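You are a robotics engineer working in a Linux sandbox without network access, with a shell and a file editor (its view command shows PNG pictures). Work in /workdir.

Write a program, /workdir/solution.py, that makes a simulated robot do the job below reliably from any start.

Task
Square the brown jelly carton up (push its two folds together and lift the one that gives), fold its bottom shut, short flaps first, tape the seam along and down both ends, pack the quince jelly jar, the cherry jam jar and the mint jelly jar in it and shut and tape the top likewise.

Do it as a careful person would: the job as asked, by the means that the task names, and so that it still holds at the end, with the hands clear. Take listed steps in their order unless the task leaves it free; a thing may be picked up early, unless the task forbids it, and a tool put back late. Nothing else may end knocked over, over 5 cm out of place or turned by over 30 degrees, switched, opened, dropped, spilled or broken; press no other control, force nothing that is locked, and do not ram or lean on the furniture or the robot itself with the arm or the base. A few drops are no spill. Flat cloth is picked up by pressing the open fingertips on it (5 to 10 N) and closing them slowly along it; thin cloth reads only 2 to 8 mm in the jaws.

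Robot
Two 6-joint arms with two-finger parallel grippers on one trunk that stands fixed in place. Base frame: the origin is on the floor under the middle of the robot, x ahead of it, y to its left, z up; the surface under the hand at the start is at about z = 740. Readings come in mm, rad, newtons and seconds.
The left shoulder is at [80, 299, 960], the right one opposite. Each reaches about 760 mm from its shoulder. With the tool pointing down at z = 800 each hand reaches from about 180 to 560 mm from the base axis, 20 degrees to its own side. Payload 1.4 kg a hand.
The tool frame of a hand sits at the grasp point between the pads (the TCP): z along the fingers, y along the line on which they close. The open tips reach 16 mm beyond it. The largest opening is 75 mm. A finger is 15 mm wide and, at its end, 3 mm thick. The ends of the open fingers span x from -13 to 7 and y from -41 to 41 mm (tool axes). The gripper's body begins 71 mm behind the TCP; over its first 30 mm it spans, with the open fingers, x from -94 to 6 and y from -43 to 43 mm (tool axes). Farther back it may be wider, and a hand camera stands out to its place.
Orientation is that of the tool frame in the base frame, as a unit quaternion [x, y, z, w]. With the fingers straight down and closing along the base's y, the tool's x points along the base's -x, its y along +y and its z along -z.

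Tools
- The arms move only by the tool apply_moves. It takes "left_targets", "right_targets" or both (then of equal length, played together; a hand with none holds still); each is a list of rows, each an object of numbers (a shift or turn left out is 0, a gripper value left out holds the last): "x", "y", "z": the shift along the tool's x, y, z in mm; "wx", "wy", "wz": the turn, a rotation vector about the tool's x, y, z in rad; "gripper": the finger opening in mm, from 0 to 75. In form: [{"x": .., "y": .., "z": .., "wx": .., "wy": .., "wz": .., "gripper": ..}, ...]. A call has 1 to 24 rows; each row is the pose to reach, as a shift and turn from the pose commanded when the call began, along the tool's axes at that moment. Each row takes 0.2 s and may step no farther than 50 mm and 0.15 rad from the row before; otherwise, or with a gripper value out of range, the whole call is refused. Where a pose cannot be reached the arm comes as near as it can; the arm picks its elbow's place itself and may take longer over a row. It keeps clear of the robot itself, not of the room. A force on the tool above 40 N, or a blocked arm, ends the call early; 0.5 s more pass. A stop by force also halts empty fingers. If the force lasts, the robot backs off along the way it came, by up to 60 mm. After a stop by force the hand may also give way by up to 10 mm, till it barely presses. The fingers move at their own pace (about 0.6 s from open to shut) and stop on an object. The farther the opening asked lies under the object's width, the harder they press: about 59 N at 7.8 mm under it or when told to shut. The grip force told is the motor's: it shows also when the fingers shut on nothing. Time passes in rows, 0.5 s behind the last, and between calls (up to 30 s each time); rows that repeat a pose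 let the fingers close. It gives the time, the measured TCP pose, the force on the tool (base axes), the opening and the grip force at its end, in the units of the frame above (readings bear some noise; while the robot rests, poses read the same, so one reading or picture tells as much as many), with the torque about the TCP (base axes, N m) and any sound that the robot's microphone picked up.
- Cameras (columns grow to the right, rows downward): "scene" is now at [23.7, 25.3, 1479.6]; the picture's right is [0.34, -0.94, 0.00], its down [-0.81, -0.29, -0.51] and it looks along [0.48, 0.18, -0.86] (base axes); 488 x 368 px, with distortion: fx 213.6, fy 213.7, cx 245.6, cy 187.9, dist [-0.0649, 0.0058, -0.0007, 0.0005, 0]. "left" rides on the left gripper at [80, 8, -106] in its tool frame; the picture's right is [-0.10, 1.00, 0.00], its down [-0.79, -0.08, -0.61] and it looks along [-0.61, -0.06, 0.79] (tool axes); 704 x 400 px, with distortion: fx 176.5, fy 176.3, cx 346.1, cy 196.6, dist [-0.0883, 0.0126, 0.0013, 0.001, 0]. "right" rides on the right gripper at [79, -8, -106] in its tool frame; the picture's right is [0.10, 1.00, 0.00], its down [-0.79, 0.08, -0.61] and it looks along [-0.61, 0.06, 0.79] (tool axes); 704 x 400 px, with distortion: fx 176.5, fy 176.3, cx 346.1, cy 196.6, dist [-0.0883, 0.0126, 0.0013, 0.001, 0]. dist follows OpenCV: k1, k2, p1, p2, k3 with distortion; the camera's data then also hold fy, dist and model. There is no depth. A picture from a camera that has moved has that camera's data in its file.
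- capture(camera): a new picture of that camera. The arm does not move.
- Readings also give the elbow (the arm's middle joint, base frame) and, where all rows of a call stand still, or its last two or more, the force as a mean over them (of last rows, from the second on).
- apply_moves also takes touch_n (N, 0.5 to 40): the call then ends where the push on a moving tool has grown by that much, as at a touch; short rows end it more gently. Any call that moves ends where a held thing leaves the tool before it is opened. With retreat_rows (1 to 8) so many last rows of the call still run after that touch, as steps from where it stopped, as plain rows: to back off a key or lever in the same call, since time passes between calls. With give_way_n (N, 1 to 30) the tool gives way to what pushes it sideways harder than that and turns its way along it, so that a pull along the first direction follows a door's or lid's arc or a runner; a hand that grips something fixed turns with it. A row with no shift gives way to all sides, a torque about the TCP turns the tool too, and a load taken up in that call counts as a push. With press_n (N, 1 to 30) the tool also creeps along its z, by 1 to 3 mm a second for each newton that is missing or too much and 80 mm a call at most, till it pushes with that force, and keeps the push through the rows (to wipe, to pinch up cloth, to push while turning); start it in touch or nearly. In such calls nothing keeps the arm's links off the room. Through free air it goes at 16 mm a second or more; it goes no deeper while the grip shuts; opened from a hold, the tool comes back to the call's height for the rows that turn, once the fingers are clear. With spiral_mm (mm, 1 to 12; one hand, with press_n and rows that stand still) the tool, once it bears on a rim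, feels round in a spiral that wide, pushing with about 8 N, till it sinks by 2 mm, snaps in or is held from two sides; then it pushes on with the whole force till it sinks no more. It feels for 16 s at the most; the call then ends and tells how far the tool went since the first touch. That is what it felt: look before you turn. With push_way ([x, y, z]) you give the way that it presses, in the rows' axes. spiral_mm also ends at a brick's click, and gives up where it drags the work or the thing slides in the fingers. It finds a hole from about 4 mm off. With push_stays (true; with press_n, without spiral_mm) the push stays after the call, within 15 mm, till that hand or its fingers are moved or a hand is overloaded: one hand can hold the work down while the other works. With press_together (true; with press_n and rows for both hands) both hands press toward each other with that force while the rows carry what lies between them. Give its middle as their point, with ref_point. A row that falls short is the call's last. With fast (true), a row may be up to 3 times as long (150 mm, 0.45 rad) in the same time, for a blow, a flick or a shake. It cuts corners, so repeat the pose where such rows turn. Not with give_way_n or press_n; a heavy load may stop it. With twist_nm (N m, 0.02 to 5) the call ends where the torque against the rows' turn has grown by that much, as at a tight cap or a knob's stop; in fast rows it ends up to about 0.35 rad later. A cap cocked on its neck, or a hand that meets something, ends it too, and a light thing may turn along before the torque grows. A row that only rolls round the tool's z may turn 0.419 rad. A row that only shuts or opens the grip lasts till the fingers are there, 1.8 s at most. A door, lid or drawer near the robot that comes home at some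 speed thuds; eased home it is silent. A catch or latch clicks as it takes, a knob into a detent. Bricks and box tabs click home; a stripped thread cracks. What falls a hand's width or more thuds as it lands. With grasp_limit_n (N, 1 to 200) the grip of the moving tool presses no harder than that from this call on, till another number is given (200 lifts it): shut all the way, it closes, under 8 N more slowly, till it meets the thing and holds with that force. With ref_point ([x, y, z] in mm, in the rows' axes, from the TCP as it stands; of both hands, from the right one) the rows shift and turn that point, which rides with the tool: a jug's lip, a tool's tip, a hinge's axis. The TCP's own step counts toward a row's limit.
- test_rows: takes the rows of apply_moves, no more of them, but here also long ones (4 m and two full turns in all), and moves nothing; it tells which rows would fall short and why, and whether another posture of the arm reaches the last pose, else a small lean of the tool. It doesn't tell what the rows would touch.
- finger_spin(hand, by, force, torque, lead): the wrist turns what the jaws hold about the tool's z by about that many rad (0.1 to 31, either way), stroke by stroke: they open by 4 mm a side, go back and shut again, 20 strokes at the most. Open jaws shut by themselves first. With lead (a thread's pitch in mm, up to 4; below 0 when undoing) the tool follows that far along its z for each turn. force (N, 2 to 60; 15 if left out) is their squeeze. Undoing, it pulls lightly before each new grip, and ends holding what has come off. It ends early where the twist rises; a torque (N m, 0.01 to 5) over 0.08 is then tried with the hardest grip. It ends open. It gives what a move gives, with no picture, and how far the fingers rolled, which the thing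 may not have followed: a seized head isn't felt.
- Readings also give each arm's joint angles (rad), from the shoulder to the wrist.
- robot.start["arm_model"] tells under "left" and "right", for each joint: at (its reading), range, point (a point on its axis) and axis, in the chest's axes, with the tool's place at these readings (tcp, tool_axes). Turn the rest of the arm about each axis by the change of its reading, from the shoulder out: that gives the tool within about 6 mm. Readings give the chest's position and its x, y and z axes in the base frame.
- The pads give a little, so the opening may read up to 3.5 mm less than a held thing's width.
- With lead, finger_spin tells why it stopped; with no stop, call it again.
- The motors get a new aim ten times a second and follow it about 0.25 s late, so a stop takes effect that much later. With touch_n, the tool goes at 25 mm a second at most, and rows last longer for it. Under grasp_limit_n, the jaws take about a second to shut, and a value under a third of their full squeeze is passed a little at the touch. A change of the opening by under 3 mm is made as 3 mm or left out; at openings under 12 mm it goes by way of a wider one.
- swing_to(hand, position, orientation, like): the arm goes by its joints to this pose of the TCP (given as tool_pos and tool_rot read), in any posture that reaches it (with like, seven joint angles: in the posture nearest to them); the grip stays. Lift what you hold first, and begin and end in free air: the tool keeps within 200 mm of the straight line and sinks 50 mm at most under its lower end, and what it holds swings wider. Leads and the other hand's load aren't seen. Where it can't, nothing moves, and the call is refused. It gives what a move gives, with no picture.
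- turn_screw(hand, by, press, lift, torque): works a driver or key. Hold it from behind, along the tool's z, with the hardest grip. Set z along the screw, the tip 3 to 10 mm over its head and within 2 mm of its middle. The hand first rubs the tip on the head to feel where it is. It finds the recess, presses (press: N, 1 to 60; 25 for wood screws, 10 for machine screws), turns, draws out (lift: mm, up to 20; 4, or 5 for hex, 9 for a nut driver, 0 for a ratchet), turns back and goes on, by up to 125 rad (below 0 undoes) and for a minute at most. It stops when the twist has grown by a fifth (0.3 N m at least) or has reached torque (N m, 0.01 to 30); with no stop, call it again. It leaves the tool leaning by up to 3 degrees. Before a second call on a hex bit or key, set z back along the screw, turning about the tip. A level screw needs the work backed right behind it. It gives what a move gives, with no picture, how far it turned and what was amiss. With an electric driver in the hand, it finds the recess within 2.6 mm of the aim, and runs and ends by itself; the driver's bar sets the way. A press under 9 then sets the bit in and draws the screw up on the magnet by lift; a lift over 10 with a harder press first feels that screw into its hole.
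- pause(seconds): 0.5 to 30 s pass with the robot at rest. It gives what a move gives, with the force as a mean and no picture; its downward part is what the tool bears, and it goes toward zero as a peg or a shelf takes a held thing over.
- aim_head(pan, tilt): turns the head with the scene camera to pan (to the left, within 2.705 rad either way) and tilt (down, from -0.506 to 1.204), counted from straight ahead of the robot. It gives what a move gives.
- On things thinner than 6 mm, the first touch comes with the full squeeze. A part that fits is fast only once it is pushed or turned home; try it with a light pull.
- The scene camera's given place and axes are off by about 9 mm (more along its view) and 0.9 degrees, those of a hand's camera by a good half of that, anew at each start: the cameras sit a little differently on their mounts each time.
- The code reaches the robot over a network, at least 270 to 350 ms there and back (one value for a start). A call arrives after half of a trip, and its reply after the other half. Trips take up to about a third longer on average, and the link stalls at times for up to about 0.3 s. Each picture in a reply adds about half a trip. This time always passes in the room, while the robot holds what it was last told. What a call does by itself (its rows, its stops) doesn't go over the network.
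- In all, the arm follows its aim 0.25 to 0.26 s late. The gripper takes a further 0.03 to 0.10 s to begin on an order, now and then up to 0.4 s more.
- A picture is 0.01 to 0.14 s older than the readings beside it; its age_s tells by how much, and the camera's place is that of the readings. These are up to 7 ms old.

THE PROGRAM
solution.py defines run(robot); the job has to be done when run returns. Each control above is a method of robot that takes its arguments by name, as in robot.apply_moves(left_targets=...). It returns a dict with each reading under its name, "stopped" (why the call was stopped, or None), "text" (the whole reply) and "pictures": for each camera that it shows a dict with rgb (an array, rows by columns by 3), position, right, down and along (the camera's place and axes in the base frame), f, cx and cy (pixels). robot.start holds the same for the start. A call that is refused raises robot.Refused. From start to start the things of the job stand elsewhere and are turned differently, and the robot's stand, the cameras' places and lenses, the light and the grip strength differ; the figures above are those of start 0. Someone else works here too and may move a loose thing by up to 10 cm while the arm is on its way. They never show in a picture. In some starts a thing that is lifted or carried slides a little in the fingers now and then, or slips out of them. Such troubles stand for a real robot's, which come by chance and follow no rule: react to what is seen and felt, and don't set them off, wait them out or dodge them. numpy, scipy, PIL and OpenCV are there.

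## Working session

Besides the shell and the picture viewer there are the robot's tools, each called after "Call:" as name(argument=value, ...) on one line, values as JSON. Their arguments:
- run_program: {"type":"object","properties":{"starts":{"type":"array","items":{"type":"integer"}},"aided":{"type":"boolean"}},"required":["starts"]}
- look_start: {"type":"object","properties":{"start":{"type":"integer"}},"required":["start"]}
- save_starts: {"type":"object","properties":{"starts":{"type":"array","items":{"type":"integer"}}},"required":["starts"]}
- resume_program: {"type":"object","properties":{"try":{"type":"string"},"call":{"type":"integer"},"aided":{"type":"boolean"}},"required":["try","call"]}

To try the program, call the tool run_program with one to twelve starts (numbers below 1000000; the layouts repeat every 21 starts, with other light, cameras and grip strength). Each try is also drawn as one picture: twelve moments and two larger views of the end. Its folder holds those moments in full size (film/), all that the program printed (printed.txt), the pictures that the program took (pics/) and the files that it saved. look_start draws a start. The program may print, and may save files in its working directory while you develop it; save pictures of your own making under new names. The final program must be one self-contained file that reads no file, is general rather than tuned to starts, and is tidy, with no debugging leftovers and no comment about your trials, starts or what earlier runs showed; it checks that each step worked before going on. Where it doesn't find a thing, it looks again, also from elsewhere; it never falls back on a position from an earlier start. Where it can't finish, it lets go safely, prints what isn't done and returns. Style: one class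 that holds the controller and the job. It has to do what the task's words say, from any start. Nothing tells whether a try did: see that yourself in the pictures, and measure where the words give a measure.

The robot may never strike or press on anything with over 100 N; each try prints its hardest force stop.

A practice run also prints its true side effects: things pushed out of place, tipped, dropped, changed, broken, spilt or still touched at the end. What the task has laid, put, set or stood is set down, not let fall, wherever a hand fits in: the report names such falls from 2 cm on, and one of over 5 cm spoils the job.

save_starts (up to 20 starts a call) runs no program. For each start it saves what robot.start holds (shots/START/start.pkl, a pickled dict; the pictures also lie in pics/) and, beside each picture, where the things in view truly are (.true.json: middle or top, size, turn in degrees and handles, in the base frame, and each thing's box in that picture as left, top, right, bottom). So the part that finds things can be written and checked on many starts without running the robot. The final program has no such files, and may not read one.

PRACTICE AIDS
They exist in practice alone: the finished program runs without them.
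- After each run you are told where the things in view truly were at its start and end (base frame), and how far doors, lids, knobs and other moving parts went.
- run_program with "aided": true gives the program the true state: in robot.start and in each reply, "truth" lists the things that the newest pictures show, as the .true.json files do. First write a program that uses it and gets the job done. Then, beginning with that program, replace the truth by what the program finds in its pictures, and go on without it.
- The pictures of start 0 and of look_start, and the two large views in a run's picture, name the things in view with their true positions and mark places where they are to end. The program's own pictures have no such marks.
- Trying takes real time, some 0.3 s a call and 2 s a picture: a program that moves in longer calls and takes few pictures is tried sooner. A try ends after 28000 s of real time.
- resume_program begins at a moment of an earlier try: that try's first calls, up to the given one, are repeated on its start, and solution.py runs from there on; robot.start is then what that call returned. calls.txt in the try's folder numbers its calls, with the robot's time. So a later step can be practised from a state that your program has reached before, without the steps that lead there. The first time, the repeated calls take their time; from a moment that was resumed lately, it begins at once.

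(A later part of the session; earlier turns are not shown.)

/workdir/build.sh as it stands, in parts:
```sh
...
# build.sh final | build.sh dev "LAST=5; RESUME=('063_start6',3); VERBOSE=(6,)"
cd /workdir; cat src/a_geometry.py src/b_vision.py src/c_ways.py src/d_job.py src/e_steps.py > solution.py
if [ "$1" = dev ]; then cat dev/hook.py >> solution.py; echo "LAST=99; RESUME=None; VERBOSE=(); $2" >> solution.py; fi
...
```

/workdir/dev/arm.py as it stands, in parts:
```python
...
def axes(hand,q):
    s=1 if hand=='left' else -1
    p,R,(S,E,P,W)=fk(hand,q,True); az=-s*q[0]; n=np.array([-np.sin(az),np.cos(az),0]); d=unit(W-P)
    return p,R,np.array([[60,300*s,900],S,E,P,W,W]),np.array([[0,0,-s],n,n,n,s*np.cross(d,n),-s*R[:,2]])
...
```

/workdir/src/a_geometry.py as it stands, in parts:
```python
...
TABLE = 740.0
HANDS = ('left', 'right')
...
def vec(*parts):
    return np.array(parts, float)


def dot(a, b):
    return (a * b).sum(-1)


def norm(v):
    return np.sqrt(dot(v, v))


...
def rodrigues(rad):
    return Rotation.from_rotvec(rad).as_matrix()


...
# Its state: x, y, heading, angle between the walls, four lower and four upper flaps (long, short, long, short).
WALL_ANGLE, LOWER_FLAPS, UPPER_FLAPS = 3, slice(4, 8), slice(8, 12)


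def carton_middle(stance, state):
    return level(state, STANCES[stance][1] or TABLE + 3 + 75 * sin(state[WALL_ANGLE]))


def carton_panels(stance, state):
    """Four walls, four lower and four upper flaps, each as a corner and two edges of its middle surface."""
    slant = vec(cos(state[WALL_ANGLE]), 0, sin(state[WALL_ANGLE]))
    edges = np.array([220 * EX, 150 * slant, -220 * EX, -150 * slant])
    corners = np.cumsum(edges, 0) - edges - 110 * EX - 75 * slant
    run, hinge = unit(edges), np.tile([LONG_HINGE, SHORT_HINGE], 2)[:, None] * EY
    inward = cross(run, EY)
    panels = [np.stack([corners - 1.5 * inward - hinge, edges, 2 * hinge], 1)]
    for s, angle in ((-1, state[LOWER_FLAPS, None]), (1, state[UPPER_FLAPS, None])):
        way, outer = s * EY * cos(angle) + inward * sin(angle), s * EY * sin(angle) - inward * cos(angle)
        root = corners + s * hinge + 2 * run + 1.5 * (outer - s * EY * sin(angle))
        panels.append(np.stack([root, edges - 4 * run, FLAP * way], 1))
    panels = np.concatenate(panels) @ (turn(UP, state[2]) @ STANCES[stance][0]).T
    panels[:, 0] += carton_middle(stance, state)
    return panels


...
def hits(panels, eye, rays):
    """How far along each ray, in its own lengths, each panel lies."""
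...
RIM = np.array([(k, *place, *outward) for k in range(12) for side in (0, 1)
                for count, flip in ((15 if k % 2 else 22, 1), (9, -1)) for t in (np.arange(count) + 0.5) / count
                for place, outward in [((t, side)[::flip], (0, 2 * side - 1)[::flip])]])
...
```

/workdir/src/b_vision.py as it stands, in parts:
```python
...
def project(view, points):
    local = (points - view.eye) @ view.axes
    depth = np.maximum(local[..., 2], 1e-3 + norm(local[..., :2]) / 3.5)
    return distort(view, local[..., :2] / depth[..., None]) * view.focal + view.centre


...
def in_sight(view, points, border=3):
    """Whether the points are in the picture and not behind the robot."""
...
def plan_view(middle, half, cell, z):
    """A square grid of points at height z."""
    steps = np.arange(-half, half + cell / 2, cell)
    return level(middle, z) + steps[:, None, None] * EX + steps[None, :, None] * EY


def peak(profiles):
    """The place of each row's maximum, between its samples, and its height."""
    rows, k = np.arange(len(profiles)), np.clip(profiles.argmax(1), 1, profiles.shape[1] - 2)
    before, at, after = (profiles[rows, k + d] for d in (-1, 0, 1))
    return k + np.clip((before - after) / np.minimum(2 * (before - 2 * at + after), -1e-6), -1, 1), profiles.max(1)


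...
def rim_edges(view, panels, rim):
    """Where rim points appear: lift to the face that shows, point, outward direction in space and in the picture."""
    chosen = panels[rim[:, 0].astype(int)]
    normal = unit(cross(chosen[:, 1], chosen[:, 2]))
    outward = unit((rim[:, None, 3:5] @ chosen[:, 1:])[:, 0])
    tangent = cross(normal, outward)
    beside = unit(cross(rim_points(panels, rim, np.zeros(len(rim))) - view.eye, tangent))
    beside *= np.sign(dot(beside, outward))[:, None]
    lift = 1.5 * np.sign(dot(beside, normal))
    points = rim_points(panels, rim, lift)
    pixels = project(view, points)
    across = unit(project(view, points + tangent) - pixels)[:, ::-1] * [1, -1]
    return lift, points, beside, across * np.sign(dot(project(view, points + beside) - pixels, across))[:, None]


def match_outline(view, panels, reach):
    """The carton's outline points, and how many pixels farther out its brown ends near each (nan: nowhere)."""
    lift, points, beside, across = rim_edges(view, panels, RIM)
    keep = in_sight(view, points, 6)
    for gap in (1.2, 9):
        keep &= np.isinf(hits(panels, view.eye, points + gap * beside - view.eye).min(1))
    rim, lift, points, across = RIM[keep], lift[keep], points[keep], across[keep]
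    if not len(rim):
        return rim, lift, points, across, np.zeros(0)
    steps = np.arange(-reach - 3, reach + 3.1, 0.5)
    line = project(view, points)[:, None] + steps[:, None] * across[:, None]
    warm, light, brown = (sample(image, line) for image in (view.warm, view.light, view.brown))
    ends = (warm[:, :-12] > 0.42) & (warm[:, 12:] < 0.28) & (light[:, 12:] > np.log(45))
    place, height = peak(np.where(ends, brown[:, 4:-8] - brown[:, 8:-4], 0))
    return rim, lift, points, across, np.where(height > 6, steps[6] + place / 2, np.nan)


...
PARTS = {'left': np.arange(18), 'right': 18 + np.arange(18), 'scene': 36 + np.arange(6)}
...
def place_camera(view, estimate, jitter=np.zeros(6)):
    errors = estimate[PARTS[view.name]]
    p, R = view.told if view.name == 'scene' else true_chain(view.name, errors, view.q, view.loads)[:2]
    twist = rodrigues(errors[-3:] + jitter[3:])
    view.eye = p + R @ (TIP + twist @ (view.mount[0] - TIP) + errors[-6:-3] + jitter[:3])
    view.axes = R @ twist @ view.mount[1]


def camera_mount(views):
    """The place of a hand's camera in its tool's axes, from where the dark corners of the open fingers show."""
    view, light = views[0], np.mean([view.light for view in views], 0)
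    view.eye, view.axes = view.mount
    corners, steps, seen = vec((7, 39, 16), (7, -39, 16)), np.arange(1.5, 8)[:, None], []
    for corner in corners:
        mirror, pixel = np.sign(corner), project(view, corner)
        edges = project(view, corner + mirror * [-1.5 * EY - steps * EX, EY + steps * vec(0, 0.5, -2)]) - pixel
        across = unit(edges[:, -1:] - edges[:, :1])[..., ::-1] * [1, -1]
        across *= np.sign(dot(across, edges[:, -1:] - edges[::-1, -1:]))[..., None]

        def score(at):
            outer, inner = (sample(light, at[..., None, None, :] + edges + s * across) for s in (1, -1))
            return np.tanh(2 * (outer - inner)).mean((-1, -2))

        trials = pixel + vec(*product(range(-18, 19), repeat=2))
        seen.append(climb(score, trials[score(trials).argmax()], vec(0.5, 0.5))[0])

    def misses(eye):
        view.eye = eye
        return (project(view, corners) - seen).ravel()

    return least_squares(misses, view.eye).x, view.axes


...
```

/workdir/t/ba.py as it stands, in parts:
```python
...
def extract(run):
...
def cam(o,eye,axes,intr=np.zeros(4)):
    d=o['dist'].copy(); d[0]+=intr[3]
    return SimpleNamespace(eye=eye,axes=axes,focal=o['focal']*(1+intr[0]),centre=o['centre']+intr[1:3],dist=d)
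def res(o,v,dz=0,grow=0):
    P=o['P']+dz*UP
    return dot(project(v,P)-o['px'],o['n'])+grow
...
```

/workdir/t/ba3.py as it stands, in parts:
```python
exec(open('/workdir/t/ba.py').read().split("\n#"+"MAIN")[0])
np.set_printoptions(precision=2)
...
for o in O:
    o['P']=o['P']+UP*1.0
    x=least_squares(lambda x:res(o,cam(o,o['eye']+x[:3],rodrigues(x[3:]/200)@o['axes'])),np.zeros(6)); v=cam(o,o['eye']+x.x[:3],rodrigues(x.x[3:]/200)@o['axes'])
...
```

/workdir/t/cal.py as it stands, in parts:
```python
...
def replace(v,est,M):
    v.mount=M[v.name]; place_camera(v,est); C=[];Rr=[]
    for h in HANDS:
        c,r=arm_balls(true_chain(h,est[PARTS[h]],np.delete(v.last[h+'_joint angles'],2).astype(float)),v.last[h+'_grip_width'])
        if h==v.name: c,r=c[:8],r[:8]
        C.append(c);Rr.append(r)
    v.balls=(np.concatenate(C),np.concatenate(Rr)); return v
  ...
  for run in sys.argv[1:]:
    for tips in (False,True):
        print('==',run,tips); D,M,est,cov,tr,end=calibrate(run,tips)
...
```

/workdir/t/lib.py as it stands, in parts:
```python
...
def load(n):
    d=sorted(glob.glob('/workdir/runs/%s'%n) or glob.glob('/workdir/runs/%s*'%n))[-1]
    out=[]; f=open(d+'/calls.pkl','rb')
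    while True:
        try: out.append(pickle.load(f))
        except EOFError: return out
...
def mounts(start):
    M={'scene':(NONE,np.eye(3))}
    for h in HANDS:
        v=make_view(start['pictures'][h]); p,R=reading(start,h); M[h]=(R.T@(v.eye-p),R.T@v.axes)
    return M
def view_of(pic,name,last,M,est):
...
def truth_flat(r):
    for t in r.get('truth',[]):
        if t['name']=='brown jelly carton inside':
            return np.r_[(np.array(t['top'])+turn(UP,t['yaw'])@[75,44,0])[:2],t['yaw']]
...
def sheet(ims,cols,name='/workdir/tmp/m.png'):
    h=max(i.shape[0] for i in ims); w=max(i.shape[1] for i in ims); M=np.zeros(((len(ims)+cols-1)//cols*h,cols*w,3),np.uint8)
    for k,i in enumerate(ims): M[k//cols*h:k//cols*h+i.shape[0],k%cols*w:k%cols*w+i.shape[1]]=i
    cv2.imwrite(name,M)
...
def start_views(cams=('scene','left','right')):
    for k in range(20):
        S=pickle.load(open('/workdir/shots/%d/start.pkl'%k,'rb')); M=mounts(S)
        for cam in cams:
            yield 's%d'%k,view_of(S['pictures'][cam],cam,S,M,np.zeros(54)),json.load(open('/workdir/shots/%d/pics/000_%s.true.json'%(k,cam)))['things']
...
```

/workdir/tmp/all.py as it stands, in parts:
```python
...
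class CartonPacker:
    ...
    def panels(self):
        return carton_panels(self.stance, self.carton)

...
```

View /workdir/tmp/m.png

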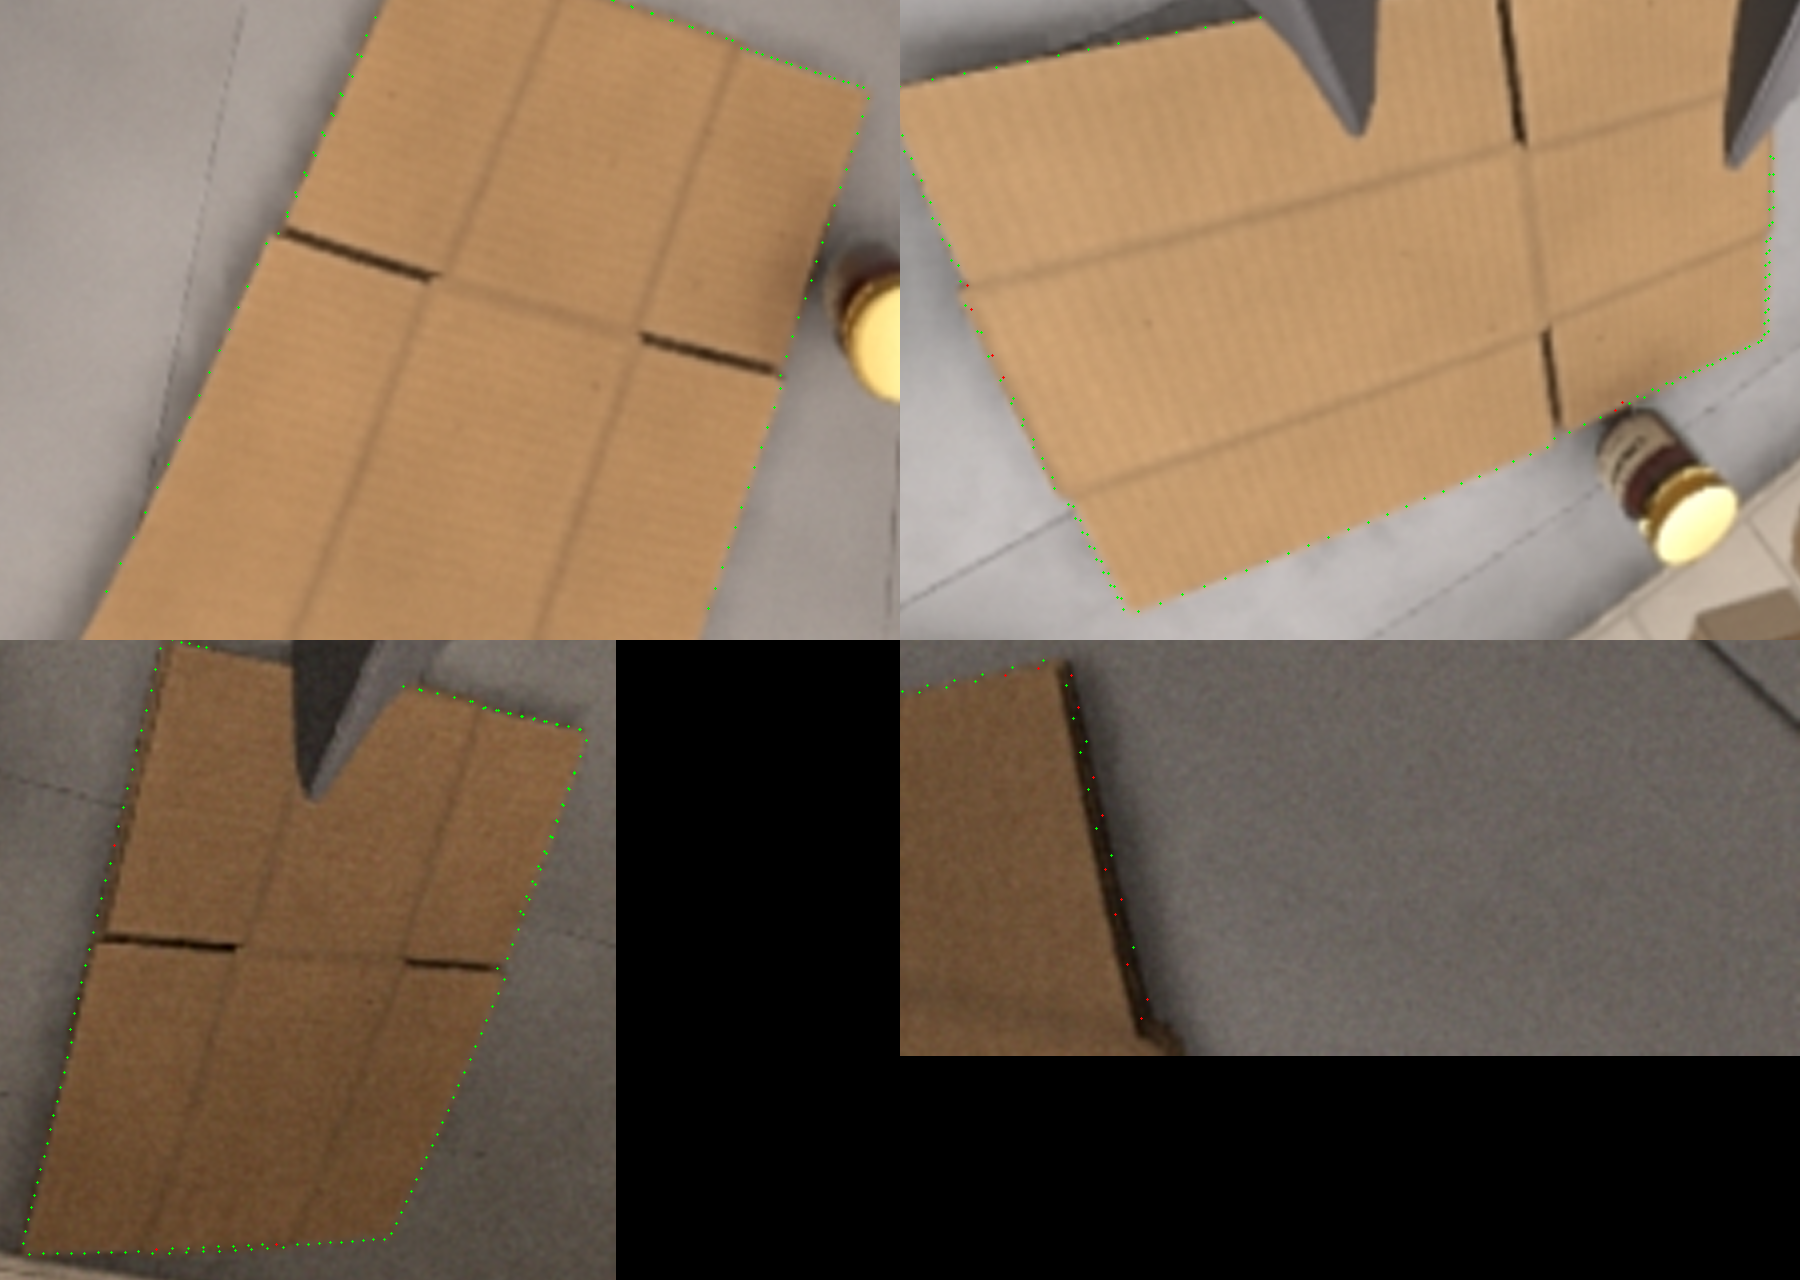

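```bash
cd /workdir && python3 - <<'E'
s=open('src/b_vision.py').read()
s=s.replace('''    lift = 1.5 * np.sign(dot(beside, normal))
''','''    lift = 1.5 * np.sign(dot(view.eye - chosen[:, 0], normal))
''')
s=s.replace('''    keep = in_sight(view, points, 6)
    for gap in (1.2, 9):
        keep &= np.isinf(hits(panels, view.eye, points + gap * beside - view.eye).min(1))
''','''    shown = TOP_LAYER if np.ptp(panels[:, 0, 2]) < 15 else np.arange(12)
    keep = in_sight(view, points, 6) & np.isin(RIM[:, 0], shown)
    for gap in (2, 9):
        keep &= np.isinf(hits(panels[shown], view.eye, points + gap * beside - view.eye).min(1))
''')
s=s.replace('''    steps = np.arange(-reach - 3, reach + 3.1, 0.5)
''','''    steps = np.arange(-reach - 3, reach + 7.1, 0.5)
''')
s=s.replace('''    ends = (warm[:, :-12] > 0.42) & (warm[:, 12:] < 0.28) & (light[:, 12:] > np.log(45))
    place, height = peak(np.where(ends, brown[:, 4:-8] - brown[:, 8:-4], 0))
''','''    grey = (warm < 0.28) & (light > np.log(45))
    ends = (warm[:, :-20] > 0.42) & (grey[:, 12:-8] | grey[:, 20:] & (shown is TOP_LAYER))
    place, height = peak(np.where(ends, brown[:, 4:-16] - brown[:, 8:-12], 0))
''')
open('src/b_vision.py','w').write(s)
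s=open('src/a_geometry.py').read()
s=s.replace('''TABLE + 3 + 75 * sin''','''TABLE + 3.8 + 75 * sin''')
s=s.replace('''WALL_ANGLE, LOWER_FLAPS, UPPER_FLAPS = 3, slice(4, 8), slice(8, 12)
''','''WALL_ANGLE, LOWER_FLAPS, UPPER_FLAPS = 3, slice(4, 8), slice(8, 12)
TOP_LAYER = [2, 3, 6, 7, 10, 11]            # the panels that show while it lies flat
''')
open('src/a_geometry.py','w').write(s)
E
rm -f tmp/ba_*.pkl; sed -i "s/o\['P'\]=o\['P'\]+UP\*1.0/pass/" t/ba3.py; python3 t/ba3.py 064_start6 064_start11 064_start0; python3 t/ba4.py; sed -i 's/for tips in (False,True)/for tips in (True,)/' t/cal.py; python3 t/cal.py 064_start6 064_start11 064_start0
```

```text
54 0.33683970500326743 0.2646076035785693
{(2, -1, 0): [0.6, -0.4], (2, 0, 1): [0.8, 0.4], (3, 0, 1): [0.6, 0.3], (3, 1, 0): [0.5, -1.9], (6, -1, 0): [-1.0, 0.8], (6, 0, 1): [0.4, 0.1], (6, 1, 0): [-0.4, 0.1], (7, -1, 0): [-0.4, -0.1], (7, 0, 1): [1.3, 0.1], (7, 1, 0): [-0.4, -0.2], (10, -1, 0): [-1.0, 1.1], (10, 1, 0): [-1.2, 0.0], (11, -1, 0): [-0.8, -0.2], (11, 0, 1): [0.7, -0.6], (11, 1, 0): [-1.2, 0.7]}
pose change by shape [-0.78 -0.07  0.91 -0.09 -0.35  0.12] [5.71 4.03 5.93 2.42 2.45 0.96] sd [3.72 2.54 3.63 1.43 1.61 0.89]
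none chi2 1371.0 324 give [0. 0. 0. 0. 0. 0.] play [0. 0. 0. 0. 0. 0.] mount [0. 0. 0.]
  sd [5. 5. 5. 5. 5. 5. 5. 5. 5. 5. 5. 5. 5. 5. 5.]
  resid [10.24  5.04  6.45  2.53  4.47  1.76]
   ('064_start0', 'left') [ 0.32 -1.34  0.92 -2.    1.51  0.64] [-4.93 -0.42  2.25] [-0.04 -0.19 -0.1 ] [-3.83  1.27  1.18] [ 0.18  0.18 -0.13]
   ('064_start0', 'right') [ 0.28 -2.3   1.26  0.35  2.09  0.14] [ 1.43  4.89 -5.36] [-0.71 -0.77  0.09] [-1.86 -3.26  1.99] [-0.66  0.7   0.3 ]
   ('064_start11', 'left') [ 0.96  0.12  0.29  4.37  3.32 -2.57] [20.19 -1.14  3.59] [ 0.44 -0.87 -0.31] [-0.22  0.12  0.17] [ 0.27 -0.08  0.06]
   ('064_start11', 'right') [ 0.04 -0.03  0.24 -0.24 -0.57 -1.67] [ 2.35 -0.11 -2.04] [-0.14 -0.93  0.01] [-2.11  0.18 -1.9 ] [-0.36 -0.22 -0.07]
   ('064_start6', 'left') [-0.09 -0.46 -0.   -0.35 -2.63  5.21] [ 1.74  8.2  -2.73] [ 0.57 -1.    0.03] [-4.26  1.27 -2.64] [-0.37  0.5  -0.27]
   ('064_start6', 'right') [ 0.13  0.08  0.    1.16  0.96 -1.5 ] [6.55 2.82 0.21] [-0.22 -0.58  0.04] [-2.73 -0.7  -1.41] [ 0.32 -0.1   0.02]
mount chi2 1316.0 324 give [0. 0. 0. 0. 0. 0.] play [0. 0. 0. 0. 0. 0.] mount [-2.9   1.37 -0.75]
  sd [5.   5.   5.   5.   5.   5.   5.   5.   5.   5.   5.   5.   0.44 0.45 0.49]
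  resid [10.14  4.97  6.49  2.52  4.44  1.75]
all chi2 1264.0 324 give [ 0.    0.13 -0.09  1.6   2.22  0.  ] play [-0.   -1.72  1.25 -0.44 -0.03 -0.  ] mount [-3.03  1.28  0.51]
  sd [5.   0.14 0.67 0.32 0.6  5.   5.   4.28 4.29 0.35 0.48 5.   0.44 0.45 0.54]
  resid [10.18  4.88  6.5   2.5   4.45  1.79]
   ('064_start0', 'left') [ 0.33 -1.34  1.06 -2.01  1.54  0.64] [-4.17 -0.71  1.1 ] [-0.13 -0.49 -0.11] [-1.75  0.48  1.15] [ 0.17  0.26 -0.06]
   ('064_start0', 'right') [ 0.24 -2.18  1.09  0.36  2.09  0.17] [ 0.97  5.09 -6.66] [-0.49 -0.88  0.08] [ 0.83 -2.33  2.31] [-0.72  0.72  0.22]
   ('064_start11', 'left') [ 0.95  0.32  0.12  4.35  3.3  -2.52] [20.36 -1.12  3.53] [ 0.25 -0.94 -0.31] [ 1.96 -1.08  0.64] [0.24 0.01 0.17]
   ('064_start11', 'right') [ 0.04  0.28  0.   -0.16 -0.56 -1.57] [ 2.03 -0.32 -2.53] [-0.04 -1.25  0.01] [ 0.82  1.35 -1.32] [-0.37 -0.24 -0.17]
   ('064_start6', 'left') [-0.1  -0.2  -0.23 -0.24 -2.64  5.29] [ 1.66  8.33 -3.71] [ 0.34 -1.25  0.03] [-1.92  0.19 -1.98] [-0.36  0.54 -0.17]
   ('064_start6', 'right') [ 0.12  0.37 -0.03  1.01  0.95 -1.37] [6.14 2.87 0.99] [-0.11 -0.83  0.04] [-0.01  0.55 -0.73] [ 0.31 -0.08 -0.09]
== 064_start6 True
left mount shift [ 8.8  5.  -4.2]
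right mount shift [ 8.4 -1.2  2. ]
shares [ 94.6  95.   98.9 100.   94.4  95.5 100.   82.3  96.7  99.   91.3  96.9  96.1  94.3 100. ]
carton [ 460.4  -51.1 -104.2    2.1] true [ 460.1  -47.5 -103.9    2. ]
left [-0.6  0.2  0.3 -1.2 -2.5  4.3] [-5.2  2.4  3.5] [-0.2 -0.5  0.2] [-1.3 -0.  -0.1] [-0.1  0.2 -0.1]
right [ 0.   0.7 -0.   0.8  1.1 -1.7] [6.6 1.  3.8] [ 0.2 -0.2 -0. ] [-1.8 -0.3 -1.3] [ 0.2 -0.2 -0. ]
(263, -419) l [-5.4  5.9]; (263, -419) r [ 1.7 -0.2]; (263, -419) r* [ 1. -0.]; (263, -419) s [0.3 2.6]; (336, -267) l [-8.3 -3.7]; (336, -267) r [ 1.7 -1.8]; (336, -267) r* [-1.6  0.3]; (336, -267) s [0.8 1.1]; (517, 249) l* [-3.7 -4. ]; (517, 249) r [-1.  -5.6]; (517, 249) s [ 4.5 -0.7]; (635, -6) l [-10.3   0.5]; (635, -6) r [-3.6 -0.4]; (635, -6) s [ 2.9 -0. ]
== 064_start11 True
left mount shift [ 0.6 -0.2  2. ]
right mount shift [-1.3  0.4  7. ]
shares [ 96.1  86.3  87.5  96.7  90.3  82.9  88.3 100.   97.1  94.4  83.3  85.4  89.7 100.   95.5]
carton [ 498.1 -245.1 -151.5    2.3] true [ 502.8 -254.3 -152.4    2. ]
left [ 0.3  0.2  0.3  4.2  3.5 -2.5] [ 5.8 -0.1  5.8] [ 0.4 -0.6 -0.1] [ 0.5 -0.5 -0.2] [ 0.1 -0.   0.1]
right [ 1.1 -0.9  0.1  0.3 -0.4 -1.1] [-1.3 -0.7 -0.7] [-0.6 -0.5  0.4] [-0.9  0.6  0.7] [-0.3 -0.2 -0.1]
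(226, -618) r [ 0.9 -4.7]; (226, -618) r* [ 2.6 -0.2]; (226, -618) s [-0.9  3.4]; (401, -95) l [-1.5  1.4]; (401, -95) r [ -4.8 -11. ]; (401, -95) r* [-7.4 -2.3]; (401, -95) s [ 3.3 -4.5]; (514, -2) l [ 0.8 -1.2]; (514, -2) r [-11.2 -19.1]; (514, -2) r* [-7.2 -1.5]; (514, -2) s [ 4.  -5.3]; (689, -18) l [ 4.1 -4.9]; (689, -18) r [-13.9  -3.8]; (689, -18) s [ 3.1 -6.8]
== 064_start0 True
left mount shift [-0.5 -4.9  2.4]
right mount shift [-3.2 -0.7  4.6]
shares [100.   90.8  96.6  97.8  89.4 100.   97.4  98.4  86.8  85.5 100.   99.2  96.8  94.5  81.7]
carton [564.5 145.2   8.4   2.1] true [561.7 146.8   8.1   2. ]
left [ 0.4 -0.8 -0.5 -1.1  1.5  1.4] [-3.6 -1.7 -1.3] [ 0.9 -0.6 -0.2] [-1.5  0.7  1. ] [-0.1 -0.  -0.1]
right [ 0.6 -1.2  0.5  0.6  2.1  0.5] [ 5.6  1.7 -5.1] [-0.8 -1.5  0.1] [-1.3 -1.5  0.6] [-0.4  0.5  0.2]
(256, 480) l [2.8 4.3]; (256, 480) l* [1.8 5. ]; (256, 480) s [ 0.4 -3.6]; (259, -419) r [-9.  1.]; (259, -419) r* [-8.8  0.9]; (259, -419) s [0.7 3.2]; (264, 201) l [0.3 8.7]; (264, 201) l* [-0.2  3.9]; (264, 201) r [ -1.1 -20.9]; (264, 201) s [-3.8 -1.9]; (372, 409) l [3.6 3.8]; (372, 409) l* [4.1 3.4]; (372, 409) s [ 0.8 -1.8]; (381, 483) l [4.1 4.6]; (381, 483) s [-0.2 -4. ]; (477, -93) l [-4.7 23.2]; (477, -93) r [-8.  -9.4]; (477, -93) r* [-4.4  2.2]; (477, -93) s [1.8 0.8]
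```

```bash
cd /workdir && cat > t/ba5.py <<'E'
exec(open('/workdir/t/ba.py').read().split("\n#"+"MAIN")[0])
np.set_printoptions(precision=2)
SP=np.r_[np.repeat([0.035,5,0.02,1.0,0.006],[6,3,3,3,3])]
def vw(o,e):
    v=cam(o,None,None); v.name=o['name']; v.q=o['q']; v.loads=[]; v.mount=o['mount']; est=np.zeros(54); est[PARTS[o['name']]]=e; place_camera(v,est); return v
for run in sys.argv[1:]:
    O,est=extract(run)
    for h in HANDS:
        V=[]
        for x in O:
            if x['name']==h and not any(norm(y['q']-x['q'])<.05 for y in V): V.append(x)
        for tilt in (1,0.1):
            S=SP.copy(); S[9:12]*=tilt
            r=least_squares(lambda x:np.concatenate([res(o,vw(o,x*S))/.3/np.sqrt(len(o['P'])/20) for o in V]+[x]),np.zeros(18)); e=r.x*S
            print(run,h,'chi %.0f'%(r.fun**2).sum(),np.degrees(e[:6]),e[6:9],np.degrees(e[9:12]),e[12:15],np.degrees(e[15:]))
            print('    rms',np.array([np.sqrt(np.mean(res(o,vw(o,e))**2)) for o in V]))
        print('    free',np.array([least_squares(lambda x:res(o,cam(o,o['eye']+x[:3],rodrigues(x[3:]/200)@o['axes'])),np.zeros(6)).fun.std() for o in V]))
E
python3 t/ba5.py 064_start6 064_start11 064_start0
```

```text
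064_start6 left chi 1201 [-0.28  0.36 -0.28 -0.6  -2.7   4.89] [0.42 6.72 1.09] [ 0.67 -0.98  0.09] [-4.82  1.7  -3.01] [-0.21  0.55 -0.3 ]
    rms [0.47 0.55 0.66 0.59 0.73 0.57 0.61 0.61 0.66 0.75 0.74 0.86]
064_start6 left chi 1292 [-0.36  0.26 -0.19 -0.65 -2.7   4.89] [0.99 7.14 2.25] [ 0.64 -0.8   0.  ] [-4.75  1.51 -2.85] [-0.23  0.54 -0.28]
    rms [0.48 0.57 0.69 0.6  0.77 0.56 0.59 0.63 0.66 0.72 0.73 0.85]
    free [0.3  0.17 0.27 0.27 0.22 0.24 0.45 0.39 0.37 0.38 0.46 0.33]
064_start6 right chi 1124 [ 0.03 -0.02  0.06  1.42  0.99 -1.37] [ 8.88  4.04 -1.9 ] [ 0.   -0.54  0.01] [-3.59  0.07 -2.91] [ 0.5  -0.12 -0.05]
    rms [0.43 0.48 0.74 0.5  0.93 1.14 0.53 0.71 0.72 0.52]
064_start6 right chi 1142 [ 0.03 -0.06  0.05  1.43  0.99 -1.37] [ 8.98  4.13 -1.3 ] [-0.03 -0.45  0.  ] [-3.44  0.06 -2.87] [ 0.5  -0.14 -0.05]
    rms [0.43 0.48 0.77 0.48 0.95 1.13 0.51 0.71 0.72 0.5 ]
    free [0.26 0.29 0.23 0.36 0.25 0.24 0.28 0.46 0.33 0.35]
064_start11 left chi 494 [ 0.93  0.42  0.54  3.88  3.35 -2.71] [19.86 -1.53  9.87] [ 0.61 -0.75 -0.3 ] [0.48 0.74 0.48] [ 0.46 -0.17  0.01]
    rms [0.44 0.49 0.35 0.62 0.56 0.43 0.64 0.49]
064_start11 left chi 552 [ 1.3   0.42  0.57  3.84  3.35 -2.72] [21.08 -0.63 10.36] [ 0.52 -0.59 -0.  ] [0.45 0.63 0.68] [ 0.46 -0.19  0.02]
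    rms [0.47 0.52 0.36 0.6  0.53 0.43 0.65 0.49]
    free [0.31 0.27 0.23 0.28 0.26 0.29 0.54 0.32]
064_start11 right chi 1924 [ 0.06 -0.25 -0.13  0.51 -0.62 -1.57] [ 4.04 -0.79 -7.83] [-0.33 -1.22  0.02] [-3.49  0.33 -3.27] [-0.27 -0.08 -0.08]
    rms [0.79 1.38 0.51 0.92 0.94 0.68 1.   0.97 0.53 0.7  0.75 0.52]
064_start11 right chi 2030 [ 0.07 -0.31 -0.05  0.41 -0.61 -1.59] [ 4.19 -0.66 -6.47] [-0.32 -1.06  0.  ] [-3.25  0.35 -3.19] [-0.27 -0.12 -0.08]
    rms [0.81 1.44 0.48 0.87 0.95 0.67 0.98 0.97 0.53 0.72 0.74 0.51]
    free [0.39 0.38 0.29 0.33 0.32 0.22 0.35 0.34 0.36 0.34 0.4  0.34]
064_start0 left chi 526 [-0.08 -1.89  1.33 -1.98  1.39  0.33] [-4.15 -5.29  1.52] [ 0.25 -0.08  0.02] [-3.54  1.7   0.45] [ 0.27  0.07 -0.17]
    rms [0.84 0.45 0.96 0.44 0.49]
064_start0 left chi 529 [-0.1  -1.98  1.32 -1.93  1.4   0.33] [-4.07 -5.22  1.3 ] [ 0.17 -0.02  0.  ] [-3.56  1.62  0.54] [ 0.27  0.07 -0.16]
    rms [0.85 0.46 0.95 0.43 0.49]
    free [0.4  0.3  0.41 0.32 0.41]
064_start0 right chi 1312 [-0.14 -1.68  1.3  -0.25  1.99 -0.43] [-3.23 10.21 -0.82] [-0.69 -0.65 -0.05] [-1.22 -4.38  1.57] [-0.93  0.65  0.39]
    rms [1.07 0.6  0.62 0.86 0.78 0.54 1.48]
064_start0 right chi 1360 [-0.11 -1.98  1.47 -0.27  2.08 -0.51] [-2.54  9.71 -1.35] [-0.54 -0.41 -0.  ] [-1.09 -4.78  1.83] [-1.02  0.65  0.42]
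    rms [1.06 0.63 0.61 0.9  0.75 0.52 1.49]
    free [0.33 0.39 0.19 0.33 0.3  0.34 0.31]
```

```bash
cd /workdir && sed -i 's/corners, steps, seen = vec((7, 39, 16), (7, -39, 16))/corners, steps, seen = vec((5, 39, 14.5), (5, -39, 14.5))/' src/b_vision.py && sed -i 's/root = corners + s \* hinge + 2 \* run/root = corners + s * hinge + 3 * run/; s/edges - 4 \* run/edges - 6 * run/' src/a_geometry.py && python3 - <<'E'
exec(open('/workdir/t/lib.py').read())
for k in range(20):
    T={}
    for cam in ('scene','left','right'):
        for t in json.load(open('/workdir/shots/%d/pics/000_%s.true.json'%(k,cam)))['things']: T[t['name']]=t
    f=truth_flat(dict(truth=list(T.values())))
    print(k,'flat',f.round() if f is not None else None,' '.join('%s%s%s'%(n[:5],np.array(t['centre'][:2]).astype(int),'y%d'%t['yaw'] if 'jar' not in n else '') for n,t in T.items() if 'carton' not in n or n.endswith('carton') and 0))
print([ (n,t) for n,t in T.items() if 'carton' not in n and 'jar' not in n][:2])
E
ls shots; ls runs | tr '\n' ' ' | tail -c 600
```

```text
0 flat [562. 146.   8.] quinc[372 409] cherr[264 201] mint [477 -93]
1 flat [ 520. -213.  -90.] quinc[481 163] cherr[571 134] mint [ 349 -183]
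2 flat [505. 133. -62.] quinc[328 112] cherr[430 440] mint [641 -50]
3 flat [ 514. -206.  -83.] quinc[ 329 -117] cherr[556  61] mint [ 435 -468]
4 flat [ 489.   81. -124.] quinc[346 211] cherr[486 344] mint [ 514 -170]
5 flat [ 456.   50. -110.] quinc[434 376] cherr[568 309] mint [ 321 -145]
6 flat [ 460.  -47. -104.] quinc[517 249] cherr[635  -6] mint [ 336 -267] blue [ 539 -406]y10
7 flat [507. -39. -58.] quinc[488 300] cherr[666 246] mint [ 383 -269]
8 flat [ 427.  -94. -112.] quinc[499 202] cherr[639 112] mint [ 588 -303]
9 flat [ 511. -286. -127.] quinc[501  48] cherr[ 308 -180] mint [ 299 -549]
10 flat [537. 142. -62.] quinc[367  50] cherr[517 378] mint [451 -70]
11 flat [ 502. -254. -152.] quinc[514  -2] cherr[689 -18] mint [401 -95] blue [ 306 -527]y-35
12 flat [452. -10. 163.] quinc[760 237] cherr[544 261] mint [ 490 -302]
13 flat [ 466.  105. -126.] quinc[332 233] cherr[479 371] mint [ 362 -189]
14 flat [ 336.    7. -179.] quinc[594 201] cherr[392 242] mint [ 393 -243] blue [ 539 -406]y10
15 flat [ 493. -230.  -96.] quinc[607 189] cherr[512 142] mint [ 268 -332]
16 flat [455. 112. 179.] quinc[440 344] cherr[648 319] mint [ 526 -114]
17 flat [516. -36. -94.] quinc[378 227] cherr[695 165] mint [ 485 -277] blue [ 539 -406]y10
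18 flat [ 469. -110.  -75.] quinc[640 177] cherr[465 223] mint [ 316 -172]
19 flat [ 511. -127. -117.] quinc[526 181] cherr[671 142] mint [ 293 -161]
[]
0
1
10
11
12
13
14
15
16
17
18
19
2
3
4
5
6
7
8
9
6 016_start6 017_start6 018_start6 019_start6 020_start6 021_start6 022_start6 023_start6 024_start6 025_start6 026_start6 027_start6 028_start6 029_start6 030_start6 031_start6 032_start6 033_start6 034_start6 035_start6 036_start6 037_start6 038_start6 039_start6 040_start6 041_start6 042_start6 043_start6 044_start6 045_start6 046_start6 047_start6 048_start6 049_start6 050_start6 051_start6 052_start6 053_start6 054_start6 055_start6 056_start6 057_start6 058_start6 059_start6 060_start6 061_start6 062_start10 062_start2 062_start20 063_start11 063_start6 064_start0 064_start11 064_start6 
```

```bash
cd /workdir && python3 - <<'E'
exec(open('/workdir/t/lib.py').read())
ims=[]; G=plan_view(vec(500,0),750,6,TABLE)[30:-20]
for k in range(20):
    S=pickle.load(open('/workdir/shots/%d/start.pkl'%k,'rb')); M=mounts(S); out=np.zeros(G.shape[:2]+(3,),np.uint8)
    for cam in ('left','right','scene'):
        v=view_of(S['pictures'][cam],cam,S,M,np.zeros(54)); px=project(v,G).astype(np.float32); ok=in_sight(v,G)&((G-v.eye)@v.axes[:,2]>50)
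        im=cv2.remap(v.rgb[...,::-1].copy(),px,None,cv2.INTER_LINEAR); out[ok]=im[ok]
    out=out[::-1,::-1].copy(); cv2.putText(out,str(k),(3,16),0,.6,(0,255,255),2); ims.append(out)
sheet(ims,5)
E
```

```text
(no output)
```

View /workdir/tmp/m.png

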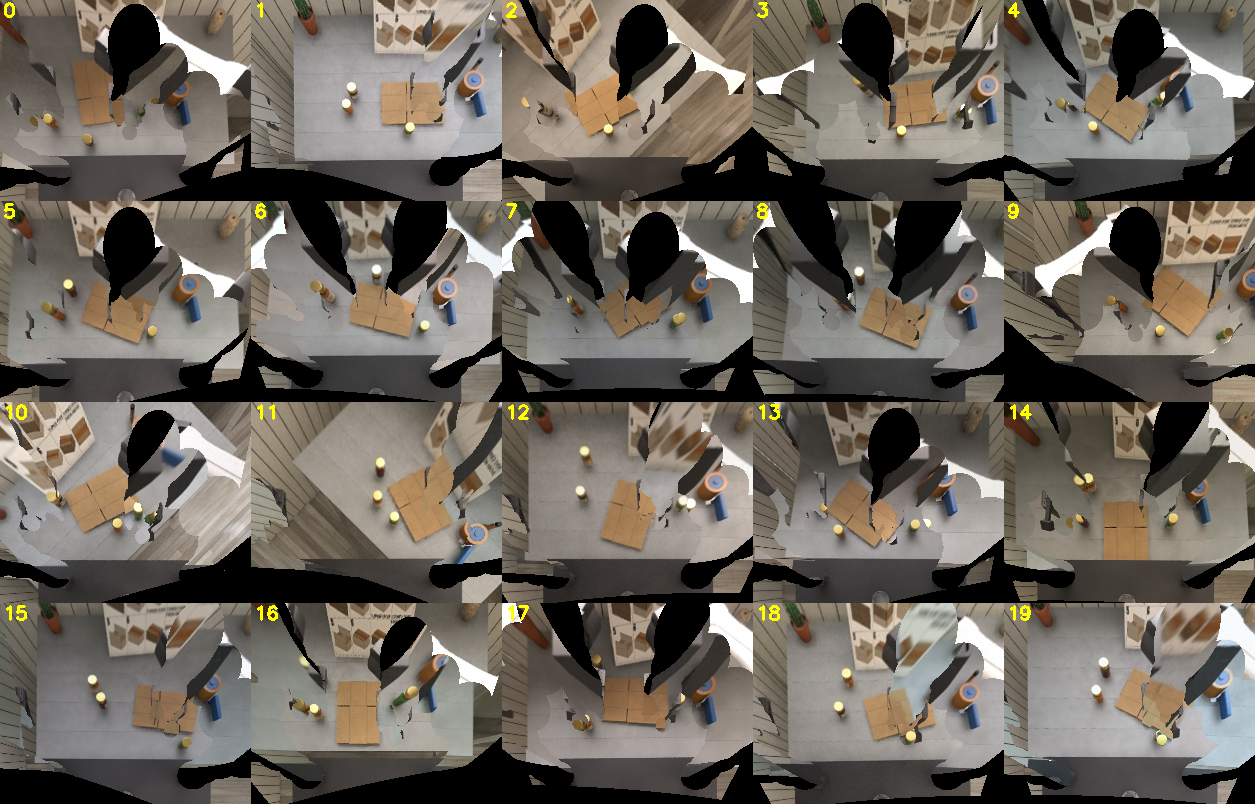

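```bash
cd /workdir && cat t/dry.py t/k2.py
```

```text
import os,sys,pickle,json
os.chdir('/workdir/tmp')
open('all.py','w').write(''.join(open('/workdir/src/%s.py'%f).read() for f in 'a_geometry b_vision c_ways d_job e_steps'.split())); exec(compile(open('all.py').read(),'/workdir/tmp/all.py','exec'))
exec(compile(open('/workdir/dev/hook.py').read(),'hook','exec')); VERBOSE=(); LOGF=sys.stdout
class Fake:
    Refused=ValueError
    def __init__(s,k):
        s.start=pickle.load(open('/workdir/shots/%d/start.pkl'%min(k,19),'rb')); s.r={k:v for k,v in s.start.items() if k!='pictures'}; s.r['text']=''; s.r['stopped']=None; s.n=0; s.truth=[]
    def apply_moves(s,**kw):
        s.n+=1; s.r=dict(s.r); J=s.job
        for h in HANDS:
            rows=kw.get(h+'_targets')
            if not rows: continue
            a=np.array([[0]*6]+[[r[k] for k in('x','y','z','wx','wy','wz')] for r in rows]); R=rodrigues(a[:,3:])
            assert norm(np.diff(a[:,:3],axis=0)).max()<50 and angle_between(R[1:],R[:-1]).max()<.15
            q=J.command[h].copy()
            for _ in range(3): q=J.command[h]+torques(h,q,J.loads(h)+[(J.goal[h].point,-J.goal[h].force)])/STIFFNESS
            s.r[h+'_joint angles']=np.insert(q,2,0)
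            for r in rows:
                if 'gripper' in r: s.r[h+'_grip_width']=max(r['gripper'],{35:52,200:22}.get(kw.get('grasp_limit_n'),0) if J.picking else 0)
        s.r['clock']+=0.2*len(a)+0.7; return s.r
    def pause(s,seconds): return s.r
    def swing_to(s,**k): return s.r
    def aim_head(s,**k): return s.r
LOW=np.full(GRID.shape[:2]+(30,),2000.)
class Dry(Dev):
    picking=False; record=True
    def look(s,name): return None
    def locate(s): s.guesses=[]
    def confirm(s): pass
    def find_jars(s): pass
    def find_gun(s): pass
    def read_flaps(s,flaps,a,b): return np.full(len(flaps),90)
    def pick(s,hand,way,*a):
        s.picking=True; Dev.pick(s,hand,way,*a); s.picking=False
    def note(s,hand,q):
        c,r=s.balls(hand,q,s.opening(hand))
        if s.index in RECORD:
            for p,rr in zip(c,r):
                if p[2]-rr<840:
                    dd=np.maximum(norm((GRID-p)[...,:2])-27,0); LOW[...,s.index]=np.minimum(LOW[...,s.index],np.where(dd<rr,p[2]-np.sqrt(np.maximum(rr*rr-dd*dd,0)),2000))
        if s.index in RECORD:
            g=(ball_distance(s.things(),c)-r).min()
            if g<s.near[0]: s.near=(g,hand,chain(hand,q)[0])
    def aim(s,hand,q,forces=()):
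        s.note(hand,q); return Dev.aim(s,hand,q,forces)
    def attempt(s,step,*a):
        s.near=(99,); s.index+=1; name=CartonPacker.steps(s)[s.index][0]; t=s.reading['clock']; c=time.process_time()
        if step.__name__ in('find_flat_carton','calibrate','survey'): s.park(); return
        r=CartonPacker.attempt(s,s.logged(step),*a)
        if s.near[0]<5 or not QUIET: print('== %d %s %.0fs cpu %.1f'%(s.index,name,s.reading['clock']-t,time.process_time()-c),s.near if s.near[0]<15 else '')
        return r
RECORD=(6,7,8,9,10,13,17,18); QUIET=False
def dry(k,flat,jars,gun,site=(0,0),table=None,free=None,first=0,last=99):
    F=Fake(k); J=F.job=Dry(F)
    J.estimate[CARTON]=np.r_[flat,2,np.zeros(8)]; J.jars={n:level(p,JAR_TOP) for n,p in jars.items()}; J.gun=J.gun_home=(level(gun,GUN_HEIGHT),lying_axes(gun[2]))
    J.site=vec(*site,0); J.floor=TABLE
    x,y,_=np.moveaxis(GRID,-1,0); J.table=np.clip(np.min([x-180,950-x,700-abs(y)],0),0,None) if table is None else table; J.free=J.table if free is None else free
    globals()['find_jars']=lambda v,m,h:[SimpleNamespace(at=a) for a in J.jars.values()]
    globals()['find_gun']=lambda v,m,h:[SimpleNamespace(at=J.gun[0],axes=J.gun[1])]
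    J.work(first,last); return J
if __name__=='__main__':
    J=dry(6,(460,-47,-104),dict(quince=(517,249),cherry=(635,-6),mint=(336,-267)),(539,-406,10))
    print(J.reading['clock']); pickle.dump(LOW,open('low.pkl','wb'))
import pickle,numpy as np
L=pickle.load(open('/workdir/tmp/low.pkl','rb'))
ys=range(560,-561,-20)
print('     '+''.join('|' if y%100==0 else ' ' for y in ys))
for x in range(680,150,-30):
    print('%4d '%x+''.join((lambda k:'.' if not len(k) else '%x'%(k[-1]-5))(np.nonzero(L[(x+300)//10,(y+800)//10]<822)[0]) for y in ys))
```

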